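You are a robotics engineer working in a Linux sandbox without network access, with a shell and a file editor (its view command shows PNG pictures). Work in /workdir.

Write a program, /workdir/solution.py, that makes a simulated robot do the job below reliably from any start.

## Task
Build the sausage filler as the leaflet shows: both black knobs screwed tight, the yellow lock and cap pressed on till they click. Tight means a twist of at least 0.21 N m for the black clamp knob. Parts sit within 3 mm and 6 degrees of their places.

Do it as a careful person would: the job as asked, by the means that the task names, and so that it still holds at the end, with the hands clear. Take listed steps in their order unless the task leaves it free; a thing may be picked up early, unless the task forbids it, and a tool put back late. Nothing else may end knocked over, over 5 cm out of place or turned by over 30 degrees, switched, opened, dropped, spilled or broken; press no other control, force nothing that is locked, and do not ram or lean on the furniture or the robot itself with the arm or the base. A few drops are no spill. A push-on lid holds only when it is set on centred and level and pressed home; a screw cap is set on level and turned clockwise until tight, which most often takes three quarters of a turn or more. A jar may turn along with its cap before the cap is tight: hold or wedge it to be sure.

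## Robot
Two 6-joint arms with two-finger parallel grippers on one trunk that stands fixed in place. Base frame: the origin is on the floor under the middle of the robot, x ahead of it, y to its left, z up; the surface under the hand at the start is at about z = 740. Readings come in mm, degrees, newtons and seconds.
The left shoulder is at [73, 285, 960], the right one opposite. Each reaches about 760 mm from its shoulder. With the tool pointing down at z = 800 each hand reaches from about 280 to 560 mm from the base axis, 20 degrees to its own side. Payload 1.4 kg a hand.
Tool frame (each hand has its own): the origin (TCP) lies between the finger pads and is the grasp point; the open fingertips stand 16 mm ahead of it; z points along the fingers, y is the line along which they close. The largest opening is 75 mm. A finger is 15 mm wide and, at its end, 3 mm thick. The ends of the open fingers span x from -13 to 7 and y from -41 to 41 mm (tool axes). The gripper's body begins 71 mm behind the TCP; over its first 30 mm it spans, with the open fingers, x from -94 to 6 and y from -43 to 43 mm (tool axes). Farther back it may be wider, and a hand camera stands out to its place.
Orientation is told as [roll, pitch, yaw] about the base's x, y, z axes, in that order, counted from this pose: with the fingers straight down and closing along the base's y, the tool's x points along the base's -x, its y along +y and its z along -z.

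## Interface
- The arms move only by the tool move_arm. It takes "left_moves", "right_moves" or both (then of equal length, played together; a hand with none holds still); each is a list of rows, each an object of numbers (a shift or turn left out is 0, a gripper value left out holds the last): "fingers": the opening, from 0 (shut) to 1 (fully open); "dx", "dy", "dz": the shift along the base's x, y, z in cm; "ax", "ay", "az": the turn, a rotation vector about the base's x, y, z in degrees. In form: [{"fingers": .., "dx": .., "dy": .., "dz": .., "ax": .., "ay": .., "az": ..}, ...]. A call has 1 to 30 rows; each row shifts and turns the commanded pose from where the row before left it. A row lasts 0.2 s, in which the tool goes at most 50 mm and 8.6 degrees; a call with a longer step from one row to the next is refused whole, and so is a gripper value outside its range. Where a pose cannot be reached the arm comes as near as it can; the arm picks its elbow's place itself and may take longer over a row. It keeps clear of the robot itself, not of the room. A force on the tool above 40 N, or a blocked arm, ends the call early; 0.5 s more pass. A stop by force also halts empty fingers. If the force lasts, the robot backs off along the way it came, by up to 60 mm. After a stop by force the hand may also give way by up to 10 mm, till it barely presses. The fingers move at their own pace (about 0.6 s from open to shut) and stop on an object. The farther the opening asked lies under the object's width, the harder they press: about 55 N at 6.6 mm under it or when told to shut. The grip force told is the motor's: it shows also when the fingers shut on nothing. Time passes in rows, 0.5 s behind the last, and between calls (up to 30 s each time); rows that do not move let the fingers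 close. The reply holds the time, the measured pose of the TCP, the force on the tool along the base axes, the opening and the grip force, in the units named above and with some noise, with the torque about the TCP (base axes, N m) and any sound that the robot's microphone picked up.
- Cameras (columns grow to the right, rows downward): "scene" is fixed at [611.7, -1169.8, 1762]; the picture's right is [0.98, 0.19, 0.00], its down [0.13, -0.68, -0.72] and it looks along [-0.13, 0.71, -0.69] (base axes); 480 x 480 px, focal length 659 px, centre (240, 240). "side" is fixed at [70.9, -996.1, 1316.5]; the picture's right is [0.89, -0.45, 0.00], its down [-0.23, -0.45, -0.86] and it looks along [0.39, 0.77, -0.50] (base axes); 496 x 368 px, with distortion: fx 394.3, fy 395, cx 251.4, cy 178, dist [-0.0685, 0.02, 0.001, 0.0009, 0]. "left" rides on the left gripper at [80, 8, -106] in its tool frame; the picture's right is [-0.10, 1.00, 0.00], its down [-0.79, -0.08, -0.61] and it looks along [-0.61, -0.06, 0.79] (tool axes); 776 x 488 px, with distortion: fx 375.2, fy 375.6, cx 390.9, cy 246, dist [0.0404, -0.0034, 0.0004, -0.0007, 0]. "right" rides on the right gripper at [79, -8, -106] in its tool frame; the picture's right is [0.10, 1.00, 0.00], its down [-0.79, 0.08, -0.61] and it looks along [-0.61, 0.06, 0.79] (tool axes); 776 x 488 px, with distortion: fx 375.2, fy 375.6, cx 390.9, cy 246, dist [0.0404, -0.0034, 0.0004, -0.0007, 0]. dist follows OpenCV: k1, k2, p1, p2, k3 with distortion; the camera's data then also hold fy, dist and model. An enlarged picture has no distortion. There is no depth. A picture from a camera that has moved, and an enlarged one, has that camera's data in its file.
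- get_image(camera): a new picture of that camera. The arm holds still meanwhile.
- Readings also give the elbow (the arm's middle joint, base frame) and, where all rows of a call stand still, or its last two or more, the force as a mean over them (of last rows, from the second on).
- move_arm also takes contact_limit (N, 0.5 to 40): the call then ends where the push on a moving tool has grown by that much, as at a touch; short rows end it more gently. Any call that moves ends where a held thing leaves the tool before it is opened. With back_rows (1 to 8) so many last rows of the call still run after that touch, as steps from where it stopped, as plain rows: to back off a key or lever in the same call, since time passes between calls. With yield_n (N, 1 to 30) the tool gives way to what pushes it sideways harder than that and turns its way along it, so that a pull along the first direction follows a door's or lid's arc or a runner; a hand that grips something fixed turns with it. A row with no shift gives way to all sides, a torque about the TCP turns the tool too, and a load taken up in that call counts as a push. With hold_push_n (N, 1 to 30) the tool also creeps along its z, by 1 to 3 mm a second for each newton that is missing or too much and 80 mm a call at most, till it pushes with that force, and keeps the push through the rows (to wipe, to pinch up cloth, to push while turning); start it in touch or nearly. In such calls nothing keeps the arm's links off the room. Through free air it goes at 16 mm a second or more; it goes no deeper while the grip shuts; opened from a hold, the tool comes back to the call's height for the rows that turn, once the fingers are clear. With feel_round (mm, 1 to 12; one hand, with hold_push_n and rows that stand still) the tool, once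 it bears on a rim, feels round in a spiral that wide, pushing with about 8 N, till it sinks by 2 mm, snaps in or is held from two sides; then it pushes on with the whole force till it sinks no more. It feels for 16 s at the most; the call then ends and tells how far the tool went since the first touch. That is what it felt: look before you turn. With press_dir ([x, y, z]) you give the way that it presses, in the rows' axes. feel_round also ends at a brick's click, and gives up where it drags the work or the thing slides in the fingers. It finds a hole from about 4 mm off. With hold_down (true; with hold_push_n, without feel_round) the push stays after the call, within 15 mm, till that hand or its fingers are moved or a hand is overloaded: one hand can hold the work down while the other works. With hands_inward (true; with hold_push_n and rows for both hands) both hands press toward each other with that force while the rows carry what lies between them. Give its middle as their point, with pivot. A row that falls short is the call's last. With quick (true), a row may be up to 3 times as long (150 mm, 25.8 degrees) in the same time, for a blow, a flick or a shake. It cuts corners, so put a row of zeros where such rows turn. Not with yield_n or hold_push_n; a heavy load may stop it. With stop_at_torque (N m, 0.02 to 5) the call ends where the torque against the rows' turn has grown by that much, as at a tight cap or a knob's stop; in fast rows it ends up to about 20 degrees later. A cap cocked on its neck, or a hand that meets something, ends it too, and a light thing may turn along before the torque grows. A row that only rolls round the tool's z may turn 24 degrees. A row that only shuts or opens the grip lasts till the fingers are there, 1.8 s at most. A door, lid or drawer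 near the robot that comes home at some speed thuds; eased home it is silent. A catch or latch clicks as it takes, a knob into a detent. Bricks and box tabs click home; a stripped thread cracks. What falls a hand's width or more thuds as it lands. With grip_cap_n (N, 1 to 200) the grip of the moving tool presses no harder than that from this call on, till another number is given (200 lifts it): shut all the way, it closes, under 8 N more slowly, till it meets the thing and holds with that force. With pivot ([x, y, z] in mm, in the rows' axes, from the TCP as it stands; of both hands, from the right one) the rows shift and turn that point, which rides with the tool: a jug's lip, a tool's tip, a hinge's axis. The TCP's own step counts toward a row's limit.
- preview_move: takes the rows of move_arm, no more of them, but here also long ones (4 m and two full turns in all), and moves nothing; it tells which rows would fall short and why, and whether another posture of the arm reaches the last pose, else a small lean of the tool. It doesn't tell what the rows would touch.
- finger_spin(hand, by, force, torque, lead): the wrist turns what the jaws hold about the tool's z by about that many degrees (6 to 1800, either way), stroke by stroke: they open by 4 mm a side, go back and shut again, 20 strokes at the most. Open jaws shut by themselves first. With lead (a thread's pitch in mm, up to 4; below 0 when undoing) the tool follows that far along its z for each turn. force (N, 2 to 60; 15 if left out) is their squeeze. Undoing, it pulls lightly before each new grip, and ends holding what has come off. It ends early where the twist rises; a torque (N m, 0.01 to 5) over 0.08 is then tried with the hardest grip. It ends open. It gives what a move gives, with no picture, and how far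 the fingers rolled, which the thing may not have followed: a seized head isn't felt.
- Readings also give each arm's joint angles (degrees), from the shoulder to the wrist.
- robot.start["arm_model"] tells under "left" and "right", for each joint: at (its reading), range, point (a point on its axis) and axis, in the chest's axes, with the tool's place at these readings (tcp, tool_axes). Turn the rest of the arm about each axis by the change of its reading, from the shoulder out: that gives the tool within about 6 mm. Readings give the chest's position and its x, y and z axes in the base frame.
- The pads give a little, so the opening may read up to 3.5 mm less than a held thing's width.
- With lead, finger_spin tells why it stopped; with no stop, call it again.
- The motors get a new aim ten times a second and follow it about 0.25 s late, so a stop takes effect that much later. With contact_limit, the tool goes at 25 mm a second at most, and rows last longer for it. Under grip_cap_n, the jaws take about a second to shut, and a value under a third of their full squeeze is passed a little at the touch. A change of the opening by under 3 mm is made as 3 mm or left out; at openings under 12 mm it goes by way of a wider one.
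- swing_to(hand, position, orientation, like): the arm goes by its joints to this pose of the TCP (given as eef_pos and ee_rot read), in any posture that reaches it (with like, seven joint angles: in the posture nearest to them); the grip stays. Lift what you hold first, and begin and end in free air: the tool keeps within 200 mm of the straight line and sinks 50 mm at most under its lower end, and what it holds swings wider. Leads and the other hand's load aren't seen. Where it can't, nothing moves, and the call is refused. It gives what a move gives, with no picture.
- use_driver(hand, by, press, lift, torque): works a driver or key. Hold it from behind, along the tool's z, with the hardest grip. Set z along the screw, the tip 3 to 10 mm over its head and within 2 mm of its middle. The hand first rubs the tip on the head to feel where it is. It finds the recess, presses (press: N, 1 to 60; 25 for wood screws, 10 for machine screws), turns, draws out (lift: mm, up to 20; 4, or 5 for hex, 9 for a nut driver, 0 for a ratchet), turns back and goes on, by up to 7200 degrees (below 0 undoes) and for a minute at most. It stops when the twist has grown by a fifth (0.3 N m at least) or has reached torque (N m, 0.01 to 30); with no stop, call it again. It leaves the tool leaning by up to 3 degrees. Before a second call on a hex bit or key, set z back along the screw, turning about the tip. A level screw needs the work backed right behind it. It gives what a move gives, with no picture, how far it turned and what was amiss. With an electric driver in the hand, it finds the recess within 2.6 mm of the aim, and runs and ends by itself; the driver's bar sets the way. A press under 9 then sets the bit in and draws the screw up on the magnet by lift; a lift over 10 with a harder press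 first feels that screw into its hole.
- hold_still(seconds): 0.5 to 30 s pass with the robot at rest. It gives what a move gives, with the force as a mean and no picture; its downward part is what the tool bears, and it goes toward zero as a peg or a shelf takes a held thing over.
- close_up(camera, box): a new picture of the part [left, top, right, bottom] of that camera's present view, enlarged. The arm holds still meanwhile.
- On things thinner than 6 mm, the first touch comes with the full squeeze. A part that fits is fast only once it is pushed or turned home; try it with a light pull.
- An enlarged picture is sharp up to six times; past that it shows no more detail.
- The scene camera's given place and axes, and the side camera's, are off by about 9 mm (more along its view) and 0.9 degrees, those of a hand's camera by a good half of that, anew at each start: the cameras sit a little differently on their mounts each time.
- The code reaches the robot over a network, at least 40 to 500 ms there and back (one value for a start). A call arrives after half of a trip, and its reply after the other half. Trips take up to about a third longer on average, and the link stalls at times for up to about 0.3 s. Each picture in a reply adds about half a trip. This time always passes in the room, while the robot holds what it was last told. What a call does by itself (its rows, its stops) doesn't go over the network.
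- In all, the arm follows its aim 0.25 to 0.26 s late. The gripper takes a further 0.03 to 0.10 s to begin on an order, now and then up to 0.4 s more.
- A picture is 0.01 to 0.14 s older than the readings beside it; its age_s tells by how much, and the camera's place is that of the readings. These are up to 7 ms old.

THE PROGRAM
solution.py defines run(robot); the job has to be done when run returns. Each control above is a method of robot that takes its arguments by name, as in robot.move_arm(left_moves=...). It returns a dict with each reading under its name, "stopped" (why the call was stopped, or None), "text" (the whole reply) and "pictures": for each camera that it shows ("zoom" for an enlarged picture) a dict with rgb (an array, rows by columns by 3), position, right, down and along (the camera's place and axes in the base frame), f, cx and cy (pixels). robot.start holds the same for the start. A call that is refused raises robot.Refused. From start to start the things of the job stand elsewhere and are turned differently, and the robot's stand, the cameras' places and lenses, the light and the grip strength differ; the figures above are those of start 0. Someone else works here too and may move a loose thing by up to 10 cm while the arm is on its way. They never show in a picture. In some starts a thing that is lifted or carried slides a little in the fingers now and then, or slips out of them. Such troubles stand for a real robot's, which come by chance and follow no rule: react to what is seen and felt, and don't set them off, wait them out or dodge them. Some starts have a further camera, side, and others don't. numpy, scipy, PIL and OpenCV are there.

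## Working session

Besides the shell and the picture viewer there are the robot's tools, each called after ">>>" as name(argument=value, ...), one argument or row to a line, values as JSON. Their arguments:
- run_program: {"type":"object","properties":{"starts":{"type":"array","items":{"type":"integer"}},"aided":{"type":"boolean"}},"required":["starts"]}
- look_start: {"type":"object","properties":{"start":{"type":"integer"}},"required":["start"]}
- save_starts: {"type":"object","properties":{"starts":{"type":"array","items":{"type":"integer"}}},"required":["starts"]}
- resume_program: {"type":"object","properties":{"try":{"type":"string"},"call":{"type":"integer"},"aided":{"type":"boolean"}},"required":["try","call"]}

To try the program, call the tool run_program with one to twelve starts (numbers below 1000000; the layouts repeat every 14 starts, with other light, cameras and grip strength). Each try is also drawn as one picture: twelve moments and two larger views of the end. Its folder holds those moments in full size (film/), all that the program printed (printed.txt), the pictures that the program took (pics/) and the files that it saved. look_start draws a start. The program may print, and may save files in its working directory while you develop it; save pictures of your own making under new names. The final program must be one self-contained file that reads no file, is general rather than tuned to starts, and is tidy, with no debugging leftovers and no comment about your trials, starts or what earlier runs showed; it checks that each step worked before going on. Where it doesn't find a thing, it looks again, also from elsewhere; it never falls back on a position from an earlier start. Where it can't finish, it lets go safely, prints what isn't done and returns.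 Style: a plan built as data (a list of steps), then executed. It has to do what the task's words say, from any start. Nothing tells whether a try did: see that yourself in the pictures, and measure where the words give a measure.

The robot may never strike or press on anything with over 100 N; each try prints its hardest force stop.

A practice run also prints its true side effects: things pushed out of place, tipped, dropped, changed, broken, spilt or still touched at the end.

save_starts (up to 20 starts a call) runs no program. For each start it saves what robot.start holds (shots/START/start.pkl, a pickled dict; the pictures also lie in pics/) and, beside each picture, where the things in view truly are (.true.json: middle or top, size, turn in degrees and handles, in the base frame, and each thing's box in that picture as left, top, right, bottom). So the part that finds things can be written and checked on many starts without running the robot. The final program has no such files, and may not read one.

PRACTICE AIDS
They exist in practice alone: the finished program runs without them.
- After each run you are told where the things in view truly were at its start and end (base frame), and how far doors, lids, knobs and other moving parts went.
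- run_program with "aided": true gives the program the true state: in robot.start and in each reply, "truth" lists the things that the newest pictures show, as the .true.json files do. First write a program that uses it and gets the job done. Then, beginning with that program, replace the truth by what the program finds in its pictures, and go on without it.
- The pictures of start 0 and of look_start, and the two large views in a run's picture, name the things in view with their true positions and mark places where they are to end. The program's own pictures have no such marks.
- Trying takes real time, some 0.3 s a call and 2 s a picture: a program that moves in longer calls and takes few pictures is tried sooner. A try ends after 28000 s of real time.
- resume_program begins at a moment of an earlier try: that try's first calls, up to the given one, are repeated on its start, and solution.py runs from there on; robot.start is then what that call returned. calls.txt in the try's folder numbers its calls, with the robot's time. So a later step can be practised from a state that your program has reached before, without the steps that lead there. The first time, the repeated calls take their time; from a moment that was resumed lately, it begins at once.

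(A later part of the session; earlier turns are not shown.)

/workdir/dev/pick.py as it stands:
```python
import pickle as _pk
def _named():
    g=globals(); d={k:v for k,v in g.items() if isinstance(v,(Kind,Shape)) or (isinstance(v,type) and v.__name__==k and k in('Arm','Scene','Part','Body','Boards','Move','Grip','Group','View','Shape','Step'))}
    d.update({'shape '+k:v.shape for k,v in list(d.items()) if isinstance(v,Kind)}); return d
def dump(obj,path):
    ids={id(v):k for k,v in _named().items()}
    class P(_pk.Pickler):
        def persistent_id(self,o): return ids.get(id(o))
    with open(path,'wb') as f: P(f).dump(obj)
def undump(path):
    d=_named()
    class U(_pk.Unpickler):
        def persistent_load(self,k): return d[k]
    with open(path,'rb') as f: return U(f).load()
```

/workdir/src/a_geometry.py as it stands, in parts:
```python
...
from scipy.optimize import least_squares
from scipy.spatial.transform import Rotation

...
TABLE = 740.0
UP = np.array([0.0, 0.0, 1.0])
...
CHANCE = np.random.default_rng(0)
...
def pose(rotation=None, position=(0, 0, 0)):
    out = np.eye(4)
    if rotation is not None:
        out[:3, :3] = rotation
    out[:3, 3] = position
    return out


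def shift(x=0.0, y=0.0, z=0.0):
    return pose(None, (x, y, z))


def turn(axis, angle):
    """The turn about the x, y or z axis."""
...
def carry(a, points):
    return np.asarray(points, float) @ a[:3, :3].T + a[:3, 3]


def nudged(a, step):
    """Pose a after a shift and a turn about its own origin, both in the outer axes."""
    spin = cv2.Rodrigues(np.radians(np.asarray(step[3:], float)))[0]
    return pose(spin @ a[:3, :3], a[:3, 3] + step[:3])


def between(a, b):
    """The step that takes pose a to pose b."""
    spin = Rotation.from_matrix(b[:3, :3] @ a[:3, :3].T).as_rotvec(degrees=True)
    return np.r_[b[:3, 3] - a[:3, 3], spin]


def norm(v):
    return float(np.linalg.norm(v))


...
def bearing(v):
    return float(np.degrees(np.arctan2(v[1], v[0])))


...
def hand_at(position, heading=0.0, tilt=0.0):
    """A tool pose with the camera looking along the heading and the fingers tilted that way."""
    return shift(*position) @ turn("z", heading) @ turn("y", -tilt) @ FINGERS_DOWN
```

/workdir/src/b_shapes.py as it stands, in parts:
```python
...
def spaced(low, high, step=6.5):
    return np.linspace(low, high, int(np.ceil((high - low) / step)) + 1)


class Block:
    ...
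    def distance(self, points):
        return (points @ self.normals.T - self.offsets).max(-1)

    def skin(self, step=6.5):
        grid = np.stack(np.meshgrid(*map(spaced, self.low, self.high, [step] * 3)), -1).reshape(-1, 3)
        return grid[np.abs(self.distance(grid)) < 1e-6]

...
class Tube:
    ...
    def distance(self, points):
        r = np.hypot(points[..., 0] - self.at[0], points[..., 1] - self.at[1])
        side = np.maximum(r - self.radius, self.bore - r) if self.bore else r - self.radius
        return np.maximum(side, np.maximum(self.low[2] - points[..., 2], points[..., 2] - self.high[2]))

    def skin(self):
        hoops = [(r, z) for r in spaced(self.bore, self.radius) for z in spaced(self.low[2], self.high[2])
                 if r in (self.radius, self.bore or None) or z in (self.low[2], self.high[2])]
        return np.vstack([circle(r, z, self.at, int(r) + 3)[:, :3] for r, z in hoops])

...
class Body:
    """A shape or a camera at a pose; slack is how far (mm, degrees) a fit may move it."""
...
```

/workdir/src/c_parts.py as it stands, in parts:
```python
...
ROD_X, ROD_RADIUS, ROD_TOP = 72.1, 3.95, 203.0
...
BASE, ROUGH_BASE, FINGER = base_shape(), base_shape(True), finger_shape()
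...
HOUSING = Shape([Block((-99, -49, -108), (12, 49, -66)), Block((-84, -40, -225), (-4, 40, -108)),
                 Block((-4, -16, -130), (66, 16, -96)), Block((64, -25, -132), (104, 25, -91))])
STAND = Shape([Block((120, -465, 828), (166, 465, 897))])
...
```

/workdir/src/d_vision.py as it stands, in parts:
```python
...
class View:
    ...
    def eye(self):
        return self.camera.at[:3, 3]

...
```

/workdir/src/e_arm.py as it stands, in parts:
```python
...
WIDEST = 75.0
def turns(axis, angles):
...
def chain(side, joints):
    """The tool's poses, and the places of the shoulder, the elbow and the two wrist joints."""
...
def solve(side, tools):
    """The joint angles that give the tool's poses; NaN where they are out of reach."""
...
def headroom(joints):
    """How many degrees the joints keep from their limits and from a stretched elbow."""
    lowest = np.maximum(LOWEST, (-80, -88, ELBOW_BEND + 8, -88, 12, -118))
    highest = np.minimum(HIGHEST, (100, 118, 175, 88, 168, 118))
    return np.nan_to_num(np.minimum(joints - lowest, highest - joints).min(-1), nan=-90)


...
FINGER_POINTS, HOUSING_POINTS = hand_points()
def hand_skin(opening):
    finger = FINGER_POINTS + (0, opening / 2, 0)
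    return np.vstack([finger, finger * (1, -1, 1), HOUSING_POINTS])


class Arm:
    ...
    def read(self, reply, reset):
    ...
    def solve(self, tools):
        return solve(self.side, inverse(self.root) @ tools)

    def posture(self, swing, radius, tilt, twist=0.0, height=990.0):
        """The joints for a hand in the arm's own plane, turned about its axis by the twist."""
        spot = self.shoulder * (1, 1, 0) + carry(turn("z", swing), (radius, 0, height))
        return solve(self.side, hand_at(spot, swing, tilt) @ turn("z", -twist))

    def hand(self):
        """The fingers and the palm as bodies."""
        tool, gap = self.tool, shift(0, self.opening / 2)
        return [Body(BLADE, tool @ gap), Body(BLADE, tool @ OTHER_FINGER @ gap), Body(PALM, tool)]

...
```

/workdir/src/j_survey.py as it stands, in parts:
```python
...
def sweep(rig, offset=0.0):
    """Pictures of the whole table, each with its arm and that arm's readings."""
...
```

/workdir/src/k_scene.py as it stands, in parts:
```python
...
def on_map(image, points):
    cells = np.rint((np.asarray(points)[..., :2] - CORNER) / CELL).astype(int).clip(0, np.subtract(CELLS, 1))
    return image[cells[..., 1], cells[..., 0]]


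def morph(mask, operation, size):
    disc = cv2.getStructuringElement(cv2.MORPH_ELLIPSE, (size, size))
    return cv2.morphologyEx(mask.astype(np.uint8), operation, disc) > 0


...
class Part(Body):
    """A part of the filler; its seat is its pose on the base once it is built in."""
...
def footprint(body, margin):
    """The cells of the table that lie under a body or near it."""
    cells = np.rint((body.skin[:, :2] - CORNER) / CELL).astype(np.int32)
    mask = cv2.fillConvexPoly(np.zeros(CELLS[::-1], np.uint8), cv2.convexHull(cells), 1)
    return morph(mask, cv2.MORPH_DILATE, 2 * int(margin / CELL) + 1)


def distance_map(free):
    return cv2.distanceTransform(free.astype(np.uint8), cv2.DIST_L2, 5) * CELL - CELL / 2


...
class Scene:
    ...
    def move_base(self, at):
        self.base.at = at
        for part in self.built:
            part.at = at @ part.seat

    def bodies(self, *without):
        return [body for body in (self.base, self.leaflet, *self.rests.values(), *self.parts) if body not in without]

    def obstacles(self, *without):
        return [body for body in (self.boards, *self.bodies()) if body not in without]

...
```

```bash
cd /workdir && export OMP_NUM_THREADS=1 OPENBLAS_NUM_THREADS=1
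python3 - <<'EOF'
s=open('src/a_geometry.py').read()
s=s.replace("from scipy.spatial.transform","from scipy.sparse.csgraph import dijkstra\nfrom scipy.spatial.transform")
open('src/a_geometry.py','w').write(s)
EOF
cat > src/l_planning.py <<'EOF'


# ---------------------------------------------------------------- keeping clear

LINK_RADIUS = 44.0
HAND_MARGINS = np.r_[np.tile(np.interp(FINGER_POINTS[:, 2], (-60, -5), (6, 1)), 2), np.full(len(HOUSING_POINTS), 7.0)]
TABLE_MARGINS = np.r_[np.tile(np.interp(FINGER_POINTS[:, 2], (-50, 0), (4, -2.5)), 2), np.zeros(len(HOUSING_POINTS))]


def link_points(arm, joints):
    """Points on the axes of the upper arm, the forearm and the wrist."""
    places, share = carry(arm.root, chain(arm.side, joints)[1]), np.linspace(0, 1, 9)[:, None]
    links = [places[..., k:k + 1, :] * (1 - share) + places[..., k + 1:k + 2, :] * share for k in range(3)]
    return np.concatenate(links, -2)[..., 4:, :]


class Limb:
    """An arm and its load, standing still, as a thing to keep clear of."""

    def __init__(self, arm):
        self.links = link_points(arm, arm.joints)
        self.bodies = [Body(HOUSING, arm.tool), *arm.hand()[:2], *filter(None, [arm.held])]

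    def gaps(self, points):
        gaps = np.min([body.gaps(points) for body in self.bodies], 0)
        near = ((points > self.links.min(0) - 120) & (points < self.links.max(0) + 120)).all(1)
        away = np.linalg.norm(points[near, None] - self.links, axis=2).min(1) - LINK_RADIUS
        gaps[near] = np.minimum(gaps[near], away)
        return gaps - 10


def clearance(arm, joints, opening, obstacles, load=None):
    """How much room, beyond the least that it needs, the arm has in each of these postures."""
    joints = np.atleast_2d(joints)
    own = hand_skin(opening) if load is None else np.vstack([hand_skin(opening), load])
    tools, links = arm.tools(joints), link_points(arm, joints)
    points = np.concatenate([own @ tools[:, :3, :3].transpose(0, 2, 1) + tools[:, None, :3, 3], links], 1)
    rest = np.r_[np.zeros(len(own) - len(HAND_MARGINS)), np.full(links.shape[1], LINK_RADIUS + 5)]
    gaps = np.min([thing.gaps(points.reshape(-1, 3)) for thing in (Body(STAND, np.eye(4)), *obstacles)], 0)
    return np.minimum(gaps.reshape(len(joints), -1) - np.r_[HAND_MARGINS, rest],
                      points[..., 2] - TABLE - np.r_[TABLE_MARGINS, rest]).min(1)


def strain(arm, joints):
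    """How awkward postures are for fine work; without end where they cannot be taken."""
    room, joints = headroom(joints), np.nan_to_num(joints)
    tools, places = chain(arm.side, joints)
    radius = np.linalg.norm((tools[..., :3, 3] - arm.shoulder)[..., :2], axis=-1)
    cost = (5 / np.maximum(room, 1) + ((joints[..., 4] - 90) / 45) ** 2 + (joints[..., 5] / 110) ** 2
            + (radius / 520) ** 4 + (210 / np.maximum(radius, 1)) ** 4)
    clear = STAND.distance(places[..., 2:, :]).min(-1) > LINK_RADIUS + 12
    return np.where((room > 2.5) & clear, cost, np.inf)


def straight(arm, start, goal, step=6.0):
    """The joints along a straight line between two poses of the tool."""
    move = between(start, goal)
    count = int(max(norm(move[:3]) / step, norm(move[3:]) / 3)) + 2
    return arm.solve(np.array([nudged(start, share * move) for share in np.linspace(0, 1, count)]))


def route(arm, goal, obstacles, margin=16.0):
    """Postures through which the arm gets to the goal with room to spare; None if there is no way."""
    load = None if arm.held is None else carry(arm.grip, arm.held.shape.skin[:350])
    ends = np.array([arm.joints, goal])
    end_tools, end_room = arm.tools(ends), clearance(arm, ends, arm.opening, obstacles, load)

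    def passable(a, b):
        joints = np.linspace(a, b, int(np.abs(b - a).max() / 1.5) + 2)
        for some in (joints[::6], joints):
            away = np.linalg.norm(arm.tools(some)[:, None, :3, 3] - end_tools[:, :3, 3], axis=2)
            need = np.minimum(margin, (end_room - 3 + 0.2 * away).min(1))
            if (clearance(arm, some, arm.opening, obstacles, load) < need).any():
                return False
        return True

    if passable(*ends):
        return list(ends)
    nodes = [*ends]
    for tool, joints in zip(end_tools, ends):
        for rise, back, tilt in itertools.product((45, 100, 170, 240), (0, 70, 150), (0, 14)):
            own = turn("z", -arm.side * joints[0])[:3, :3]
            nodes.append(arm.solve(nudged(tool, np.r_[own @ (-back, 0, rise), own @ (0, -tilt, 0)])))
    for _ in range(40):
        swing = -arm.side * CHANCE.uniform(ends[:, 0].min() - 12, ends[:, 0].max() + 12)
        nodes.append(arm.posture(swing, *CHANCE.uniform((230, 0, 0, 880), (560, 45, 0, 1120))))
        nodes[-1][5] = CHANCE.uniform(*np.sort(ends[:, 5]))
    nodes = np.array(nodes[2:])[np.isfinite(strain(arm, np.array(nodes[2:])))]
    nodes = np.vstack([ends, nodes[clearance(arm, nodes, arm.opening, obstacles, load) > 0.6 * margin]])
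    costs = np.linalg.norm((nodes[:, None] - nodes) * (1, 1, 0.8, 0.7, 0.7, 0.5), axis=2) + 15
    checked = {(0, 1)}
    costs[0, 1] = costs[1, 0] = np.inf
    for _ in range(250):
        before, way = dijkstra(costs, indices=1, return_predecessors=True)[1], [0]
        while before[way[-1]] >= 0:
            way.append(before[way[-1]])
        if len(way) == 1:
            return None
        for a, b in zip(way, way[1:]):
            if (a, b) not in checked and not passable(nodes[a], nodes[b]):
                costs[a, b] = costs[b, a] = np.inf
                break
            checked.add((a, b))
        else:
            return list(nodes[way])
    return None


# ---------------------------------------------------------------- choosing how to hold a part

HOVER = 40.0


@dataclass
class Move:
    """How a part goes from one place to another: both poses are those on which the grip lies."""
    arm: Arm
    grip: Grip
    source: np.ndarray
    goal: np.ndarray
    cost: float


def freed(grip):
    """The fingers' gap that lets go of a part."""
    return min(grip.width + np.clip(grip.opening - grip.width, -12, 12), WIDEST)


def hold_costs(arm, grips, poses, rise):
    """The strain of each grip on each pose, there and lifted."""
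    tools = poses[None] @ np.array([grip.tool for grip in grips])[:, None]
    return (strain(arm, arm.solve(tools)) + strain(arm, arm.solve(shift(z=rise) @ tools))) / 2


def has_room(arm, tool, opening, rise, obstacles):
    """Whether the hand can come straight down to this pose."""
    joints = arm.solve(np.array([shift(z=z) @ tool for z in spaced(0, rise, 14)]))
    return all(clearance(arm, some, opening, obstacles).min() > 0 for some in (joints[:1], joints[1:]))


def plan_move(arms, part, goal, rise, obstacles, later, rough=False, effort=260):
    """The easiest way for one arm to take a part among the obstacles and to set it down among the later ones."""
    kind = part.kind
    grips = [grip for grip in kind.grips if rough or not grip.rough]
    sources, goals = part.at @ kind.symmetry, goal @ kind.symmetry
    options = []
    for arm in arms:
        taking, setting = hold_costs(arm, grips, sources, HOVER), 1.5 * hold_costs(arm, grips, goals, rise)
        options += [(grip.cost + a.min() + b.min(), arm, grip, a, b) for grip, a, b in zip(grips, taking, setting)]
    best, checks = None, itertools.count()

    def easiest(arm, grip, poses, costs, *room):
        for k in np.argsort(costs):
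            if np.isfinite(costs[k]) and next(checks) < effort and has_room(arm, poses[k] @ grip.tool, *room):
                return poses[k], costs[k]
        return None, np.inf

    for least, arm, grip, taking, setting in sorted(options, key=lambda option: option[0]):
        if least >= (best.cost if best else np.inf):
            break
        source, first = easiest(arm, grip, sources, taking, grip.opening, HOVER, obstacles)
        if source is not None:
            target, second = easiest(arm, grip, goals, setting, freed(grip), rise, later)
            if grip.cost + first + second < (best.cost if best else np.inf):
                best = Move(arm, grip, source, target, grip.cost + first + second)
    return best


def parking_places(scene, part, taken, count=400):
    """Poses at which a part would lie free on the table, outside the cells that are taken."""
    for body in scene.bodies(part):
        taken = taken | footprint(body, 8 + 0.25 * (body.skin[:, 2].max() - TABLE))
    room = np.minimum(scene.room, distance_map(~taken))
    outline = carry(part.kind.lying, part.shape.skin[:80])
    spots = GROUND[(room > 30) & (GROUND[..., 0] > 240) & (GROUND[..., 0] < 620) & (np.abs(GROUND[..., 1]) < 600)]
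    places = [shift(*spot) @ turn("z", CHANCE.uniform(0, 360)) for spot in CHANCE.permutation(spots)[:count]]
    places = [(on_map(room, carry(place, outline)).min(), place @ part.kind.lying) for place in places]
    return [(25 / free, place) for free, place in places if free > 18]


def plan_parking(arms, scene, part, taken, obstacles, seat=None, rise=0.0):
    """A way to lay a part on a free spot; if it has a seat, on one from where it can be brought there."""
    kind, later = part.kind, scene.obstacles(part)
    sources, fine = part.at @ kind.symmetry, [grip for grip in kind.grips if not grip.rough]
    takers = [(arm, grip, grip.cost + costs.min()) for arm in arms
              for grip, costs in zip(kind.grips, hold_costs(arm, kind.grips, sources, HOVER))
              if np.isfinite(costs.min()) and any(has_room(arm, sources[k] @ grip.tool, grip.opening, HOVER, obstacles)
                                                  for k in np.argsort(costs)[:8] if np.isfinite(costs[k]))]
    takers = sorted(takers, key=lambda taker: taker[2])[:24]
    if not takers:
        return None
    seating = {arm: 0 if seat is None else hold_costs(arm, fine, seat @ kind.symmetry, rise).min(1) for arm in arms}
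    choices = []
    for cost, place in parking_places(scene, part, taken)[:120]:
        poses = place @ kind.symmetry[::len(kind.symmetry) // 8 + 1]
        for arm in {taker[0] for taker in takers}:
            grips, costs = zip(*(taker[1:] for taker in takers if taker[0] is arm))
            there = (hold_costs(arm, grips, poses, HOVER).min(1) + costs).min()
            if np.isfinite(there):
                onward = min((hold_costs(other, fine, poses, HOVER).min(1) + seating[other]).min() for other in arms)
                choices.append((cost + there + onward + norm((place - part.at)[:3, 3]) / 400, place))
    for cost, place in sorted(choices, key=lambda choice: choice[0])[:10]:
        parked = Part(kind, place)
        onward = seat is None or plan_move(arms, parked, seat, rise, [*later, parked], later)
        move = np.isfinite(cost) and onward and plan_move(arms, part, place, HOVER, obstacles, later, True)
        if move:
            return move
    return None


# ---------------------------------------------------------------- choosing where the base goes

PLATE = np.vstack([np.c_[spaced(-95, 95, 12), np.full(17, y)] for y in (-70, -5, 60)]
                  + [np.c_[np.full(12, x), spaced(-70, 60, 12)] for x in (-95, 95)])
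SPOUT = np.c_[np.zeros(6), np.linspace(-80, -160, 6)]
SWAY = 95.0


def placed(states, points):
    """Points of the base on the table for states (x, y, yaw) of the base."""
    return np.asarray(points, float) @ turns(2, states[..., 2])[..., :2, :2].swapaxes(-1, -2) + states[..., None, :2]


def state_pose(states):
    poses = np.zeros(states.shape[:-1] + (4, 4))
    poses[..., :3, :3], poses[..., :2, 3], poses[..., 2:, 3] = turns(2, states[..., 2]), states[..., :2], (TABLE, 1)
    return poses


def drawn(states, rods, pulls, steps=12):
    """The states that the base passes when one of its rods is drawn straight across the table."""
    passed = []
    for _ in range(steps):
        lever = rods[:, None] * ROD_X * turns(2, states[:, 2])[:, :2, 0]
        across = lever[:, ::-1] * (-1, 1)
        spin = (across * pulls).sum(1) / steps / (SWAY ** 2 + ROD_X ** 2)
        states = states + np.c_[pulls / steps - spin[:, None] * across, np.degrees(spin)]
        passed.append(states)
    return np.array(passed)


def bench_costs(arms, states):
    """How awkward the work is with the base in these states."""
    poses = state_pose(states)[:, None]

    def least(tools):
        return np.min([strain(arm, arm.solve(poses @ np.array(tools))).min(1) for arm in arms], 0)

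    cost = least([hand_at((0, -59, 85), heading, 61) for heading in (90, -90)])
    cost += least([hand_at((0, 0, 325), heading, tilt) for heading in range(0, 360, 30) for tilt in (18, 30)])
    for rod in placed(states, [(ROD_X, 0), (-ROD_X, 0)]).swapaxes(0, 1):
        radius = np.min([np.linalg.norm(rod - arm.shoulder[:2], axis=1) for arm in arms], 0)
        cost += (np.maximum(radius - 375, 0) / 14) ** 2 + (np.maximum(245 - radius, 0) / 14) ** 2
        cost += (np.maximum(275 - rod[:, 0], 0) / 14) ** 2
    return cost


def plan_draws(arms, scene, count=5000):
    """Ways to draw the base to a better place, best first: (rod, pull, parts in the way, cells swept)."""
    start = np.r_[scene.base.at[:2, 3], bearing(scene.base.at[:, 0])]
    states, stages = np.tile(start, (count, 1)), []
    least = min(12, on_map(scene.room, placed(start, PLATE)).min() - 2)
    costs, fine = np.zeros(count), np.ones(count, bool)
    rooms = [distance_map(~footprint(part, 0)) for part in scene.loose]
    spare = [min(12, on_map(room, placed(start, PLATE)).min() - 3) for room in rooms]
    touched = np.zeros((count, len(rooms)), bool)
    for stage in range(2):
        rods = CHANCE.choice((-1, 1), count)
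        hitch = states[:, :2] + rods[:, None] * ROD_X * turns(2, states[:, 2])[:, :2, 0]
        pulls = CHANCE.uniform((250, -330), (480, 330), (count, 2)) - hitch
        pulls *= (CHANCE.uniform(0.2, 1.2, count).clip(0, 1) * (stage == 0 or CHANCE.random(count) < 0.6))[:, None]
        passed = drawn(states, rods, pulls)
        length = np.linalg.norm(pulls, axis=1)
        reach = [np.array([np.linalg.norm(spot - arm.shoulder[:2], axis=1) for spot in (hitch, hitch + pulls)])
                 for arm in arms]
        fine &= (length == 0) | np.any([((radii > 290) & (radii < 680)).all(0) for radii in reach], 0) & (length < 300)
        plates = placed(passed, PLATE)
        fine &= on_map(scene.room, plates).min((0, 2)) > least
        for k, room in enumerate(rooms):
            touched[fine, k] |= on_map(room, plates[:, fine]).min((0, 2)) < spare[k]
        costs += (length > 0) * 1.5 + length / 300
        states = passed[-1]
        stages.append((rods, pulls, passed))
    fine = np.flatnonzero(fine)
    costs = costs[fine] + bench_costs(arms, states[fine]) + 2.0 * touched[fine].sum(1)
    idle, plans = bench_costs(arms, start[None])[0], []
    for cost, k in sorted(zip(costs, fine))[:40]:
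        if cost < idle - 1:
            passed = np.vstack([start, *(passed[:, k] for _, _, passed in stages)])
            swept = np.zeros(CELLS[::-1], np.uint8)
            for plate in placed(passed, np.vstack([PLATE, SPOUT])):
                cv2.fillConvexPoly(swept, cv2.convexHull(np.rint((plate - CORNER) / CELL).astype(np.int32)), 1)
            plans.append(Draw(stages[0][0][k], stages[0][1][k], state_pose(passed[:13:4]),
                              [part for part, hit in zip(scene.loose, touched[k]) if hit], morph(swept, cv2.MORPH_DILATE, 11), cost))
    return plans


@dataclass
class Draw:
    """One pull on a rod: the poses that the base passes, the parts in its way, and the cells that it will sweep."""
    rod: int
    pull: np.ndarray
    poses: np.ndarray
    in_the_way: list
    swept: np.ndarray
    cost: float


def plan_hitch(arms, draw, obstacles):
    """The arm and the tool's poses for a draw: before the rod, on it, at the pull's end, and clear again."""
    options = []
    rods = [carry(at, (draw.rod * ROD_X, 0, 0)) for at in draw.poses]
    for arm, skew, tilt, height in itertools.product(arms, range(-60, 61, 15), (56, 64), (85, 100, 115)):
        tools = [hand_at(rod + height * UP, bearing(rod - arm.shoulder) + skew, tilt) @ shift(z=-7) for rod in rods]
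        away = [shift(*-42 * tool[:2, 2] / norm(tool[:2, 2])) @ tool for tool in (tools[0], tools[-1])]
        tools = np.array([away[0], *tools, away[1]])
        options.append((strain(arm, arm.solve(tools)).mean() + (height - 85) / 40, arm, tools))
    for cost, arm, tools in sorted(options, key=lambda option: option[0]):
        checks = zip(arm.solve(tools), [draw.poses[0], *draw.poses, draw.poses[-1]])
        if np.isfinite(cost) and all(clearance(arm, joints, 30, [*obstacles, Body(BASE, at)])[0] > 0 for joints, at in checks):
            return arm, tools
    return None
EOF
cat > dev/t10.py <<'EOF'
exec(open('dev/off.py').read()); exec(open('dev/pick.py').read())
for st in map(int,sys.argv[1:]):
    arms,S=undump(f'dev/scene{st}.pkl'); out=[]
    for it in range(4):
        t0=time.process_time()
        s0=np.r_[S.base.at[:2,3],bearing(S.base.at[:,0])]; out.append('%s idle %.1f'%(s0.round(),bench_costs(arms,s0[None])[0]))
        D=plan_draws(arms,S)
        if not D: break
        for i,d in enumerate(D):
            h=plan_hitch(arms,d,S.obstacles(S.base,*d.in_the_way))
            if h: break
        if not h: out.append('NO HITCH'); break
        out.append('-> #%d %s rod %d pull %s cost %.1f %s %.1fs'%(i,h[0].name,d.rod,d.pull.round(),d.cost,[p.kind.name for p in d.in_the_way],time.process_time()-t0))
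        for p in d.in_the_way:
            t0=time.process_time(); m=plan_parking(arms,S,p,d.swept,S.obstacles())
            out.append('   park %s %s %.1fs'%(p.kind.name,m and (m.arm.name,m.goal[:2,3].round(),round(m.cost,1)),time.process_time()-t0))
            if m: p.at=m.goal
        S.move_base(d.poses[-1])
    print(st,'\n   '.join(out),flush=True); dump((arms,S),f'dev/sceneb{st}.pkl')
EOF
python3 dev/t10.py 0 1 2 3 4 5 6 > /tmp/o1 2>&1 & python3 dev/t10.py 7 8 9 10 11 12 13; wait; cat /tmp/o1
```

```text
7 [ 477. -155. -168.] idle 99.9
   -> #0 right rod -1 pull [-62. -43.] cost 27.0 [] 1.3s
   [ 413. -186. -178.] idle 25.2
8 [529. -56. 114.] idle inf
   -> #0 right rod 1 pull [ -83. -134.] cost 12.0 ['yellow lock', 'nozzle', 'washer'] 1.8s
      park yellow lock ('left', array([254.,  76.]), np.float64(2.2)) 0.4s
      park nozzle ('right', array([ 376., -567.]), np.float64(1.6)) 1.8s
      park washer ('right', array([ 412., -284.]), np.float64(1.1)) 0.4s
   [ 484. -153.  157.] idle 91.8
   -> #0 right rod -1 pull [-148.   42.] cost 3.6 [] 2.1s
   [ 340. -102.  150.] idle 1.6
9 [644.   9. -83.] idle inf
   -> #0 right rod 1 pull [-116. -100.] cost 66.2 ['black knob', 'yellow cap', 'yellow lock', 'barrel', 'nozzle', 'washer'] 0.7s
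      park black knob ('right', array([ 404., -416.]), np.float64(1.1)) 0.4s
      park yellow cap ('right', array([ 352., -264.]), np.float64(1.2)) 0.4s
      park yellow lock ('left', array([339.,  60.]), np.float64(2.2)) 0.5s
      park barrel ('right', array([ 508., -424.]), np.float64(4.0)) 0.1s
      park nozzle ('right', array([ 357., -476.]), np.float64(2.1)) 0.7s
      park washer ('right', array([ 352., -332.]), np.float64(1.5)) 0.5s
   [ 564.  -95. -112.] idle inf
   -> #0 left rod -1 pull [-211.   -5.] cost 28.4 [] 1.2s
   [423. -94. -54.] idle 26.2
   -> #0 right rod 1 pull [-10. -34.] cost 14.7 [] 0.6s
   [ 421. -122.  -61.] idle 13.1
   -> #0 right rod 1 pull [-14. -10.] cost 8.7 [] 0.7s
10 [511. -10.  89.] idle inf
   -> #0 left rod 1 pull [-107.   -5.] cost 12.3 ['black knob', 'black knob', 'yellow cap'] 1.3s
      park black knob ('right', array([ 388., -428.]), np.float64(1.2)) 0.5s
      park black knob ('right', array([ 360., -332.]), np.float64(1.1)) 0.4s
      park yellow cap ('left', array([300., 168.]), np.float64(1.4)) 0.4s
   [440.  -7. 119.] idle 64.7
   -> #0 right rod -1 pull [-132.   32.] cost 4.6 [] 1.1s
   [350.  35.  85.] idle 2.7
11 [ 421. -234.  -88.] idle 2.2
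12 [ 521. -152.  -90.] idle inf
   -> #0 left rod -1 pull [-198.  -19.] cost 10.2 ['barrel', 'washer'] 1.1s
      park barrel ('right', array([ 448., -436.]), np.float64(1.3)) 0.6s
      park washer ('right', array([292.,  24.]), np.float64(1.3)) 0.5s
   [ 381. -146.  -38.] idle 4.0
13 [559. -69.  94.] idle inf
   -> #0 right rod -1 pull [-77.   8.] cost 32.3 ['black knob', 'washer'] 1.2s
      park black knob ('right', array([ 372., -524.]), np.float64(1.2)) 0.4s
      park washer ('right', array([ 344., -236.]), np.float64(1.4)) 0.5s
   [510. -65.  72.] idle inf
   -> #0 left rod 1 pull [-151.   25.] cost 29.4 [] 1.0s
   [411. -38. 115.] idle 27.4
   -> #0 right rod -1 pull [-41. -55.] cost 17.0 [] 0.8s
   [389. -87.  99.] idle 15.3
   -> #0 left rod 1 pull [-2. 57.] cost 10.8 [] 0.7s
0 [ 529. -124.  -23.] idle inf
   -> #0 right rod 1 pull [-164.   -8.] cost 12.1 ['yellow cap', 'black knob', 'yellow lock'] 1.9s
      park yellow cap ('right', array([304.,  44.]), np.float64(1.3)) 0.6s
      park black knob ('right', array([ 404., -428.]), np.float64(1.1)) 0.5s
      park yellow lock ('right', array([ 318., -313.]), np.float64(1.4)) 0.4s
   [ 387. -103.  -53.] idle 4.1
1 [626.  18. 117.] idle inf
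   -> #0 left rod 1 pull [-66. -24.] cost 40.3 ['black knob', 'yellow lock'] 1.5s
      park black knob ('right', array([ 372., -208.]), np.float64(1.2)) 0.5s
      park yellow lock ('left', array([352., 487.]), np.float64(1.6)) 0.4s
   [579.   8. 137.] idle inf
   -> #0 right rod -1 pull [-248.    9.] cost 20.6 [] 1.6s
   [404.  41.  74.] idle 19.8
   -> #0 left rod 1 pull [-19.  -0.] cost 13.8 [] 0.7s
   [391.  39.  79.] idle 12.2
2 [ 398. -195.    5.] idle 16.1
   -> #0 right rod 1 pull [-63.  48.] cost 4.9 [] 1.9s
   [ 340. -169.   23.] idle 3.1
3 [ 391. -171. -105.] idle inf
   -> #0 right rod 1 pull [50. 28.] cost 5.5 [] 1.2s
   [ 425. -141.  -91.] idle 19.4
   -> #0 right rod -1 pull [-47. -27.] cost 3.8 [] 0.9s
   [ 396. -167.  -77.] idle 2.1
4 [640.  46. -81.] idle inf
   -> #0 left rod -1 pull [-119.   20.] cost 66.4 ['black knob', 'yellow cap', 'yellow lock', 'nozzle', 'washer', 'washer'] 1.2s
      park black knob ('left', array([348., 256.]), np.float64(1.5)) 0.4s
      park yellow cap ('right', array([ 364., -148.]), np.float64(1.3)) 0.5s
      park yellow lock ('left', array([330., 428.]), np.float64(1.9)) 0.5s
      park nozzle ('left', array([387., 517.]), np.float64(1.5)) 1.2s
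      park washer ('left', array([336., 168.]), np.float64(1.4)) 0.4s
      park washer ('right', array([ 356., -248.]), np.float64(1.2)) 0.5s
   [555.  80. -52.] idle inf
   -> #0 right rod 1 pull [-160.  -75.] cost 70.1 [] 0.9s
   [ 453.   21. -101.] idle 68.1
   -> #0 left rod -1 pull [-69.  -4.] cost 25.7 [] 1.0s
   [408.  17. -81.] idle 24.0
   -> #0 right rod 1 pull [-7. -2.] cost 21.5 [] 0.9s
5 [ 543.  207. -136.] idle inf
   -> #0 left rod 1 pull [-171. -199.] cost 23.5 ['black knob', 'yellow lock', 'nozzle'] 1.4s
      park black knob ('left', array([420., 520.]), np.float64(1.7)) 0.6s
      park yellow lock ('right', array([ 468., -189.]), np.float64(1.9)) 0.5s
      park nozzle ('left', array([362., 581.]), np.float64(2.0)) 1.6s
   [ 369.   12. -132.] idle 15.1
   -> #0 left rod 1 pull [-17.   7.] cost 13.8 [] 0.9s
   [ 356.   15. -137.] idle 12.2
6 [576. -39. 105.] idle inf
   -> #0 left rod 1 pull [-153.  -50.] cost 25.3 ['black knob', 'nozzle', 'washer'] 1.6s
      park black knob ('right', array([ 312., -536.]), np.float64(1.3)) 0.5s
      park nozzle ('right', array([257., -38.]), np.float64(1.5)) 1.3s
      park washer ('right', array([ 400., -284.]), np.float64(1.2)) 0.6s
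   [467. -58. 148.] idle 120.6
   -> #0 right rod -1 pull [-82. -84.] cost 9.3 [] 1.0s
   [ 415. -114.  115.] idle 12.2
   -> #0 left rod 1 pull [-35. -12.] cost 4.5 [] 0.8s
   [ 392. -120.  125.] idle 2.9
```

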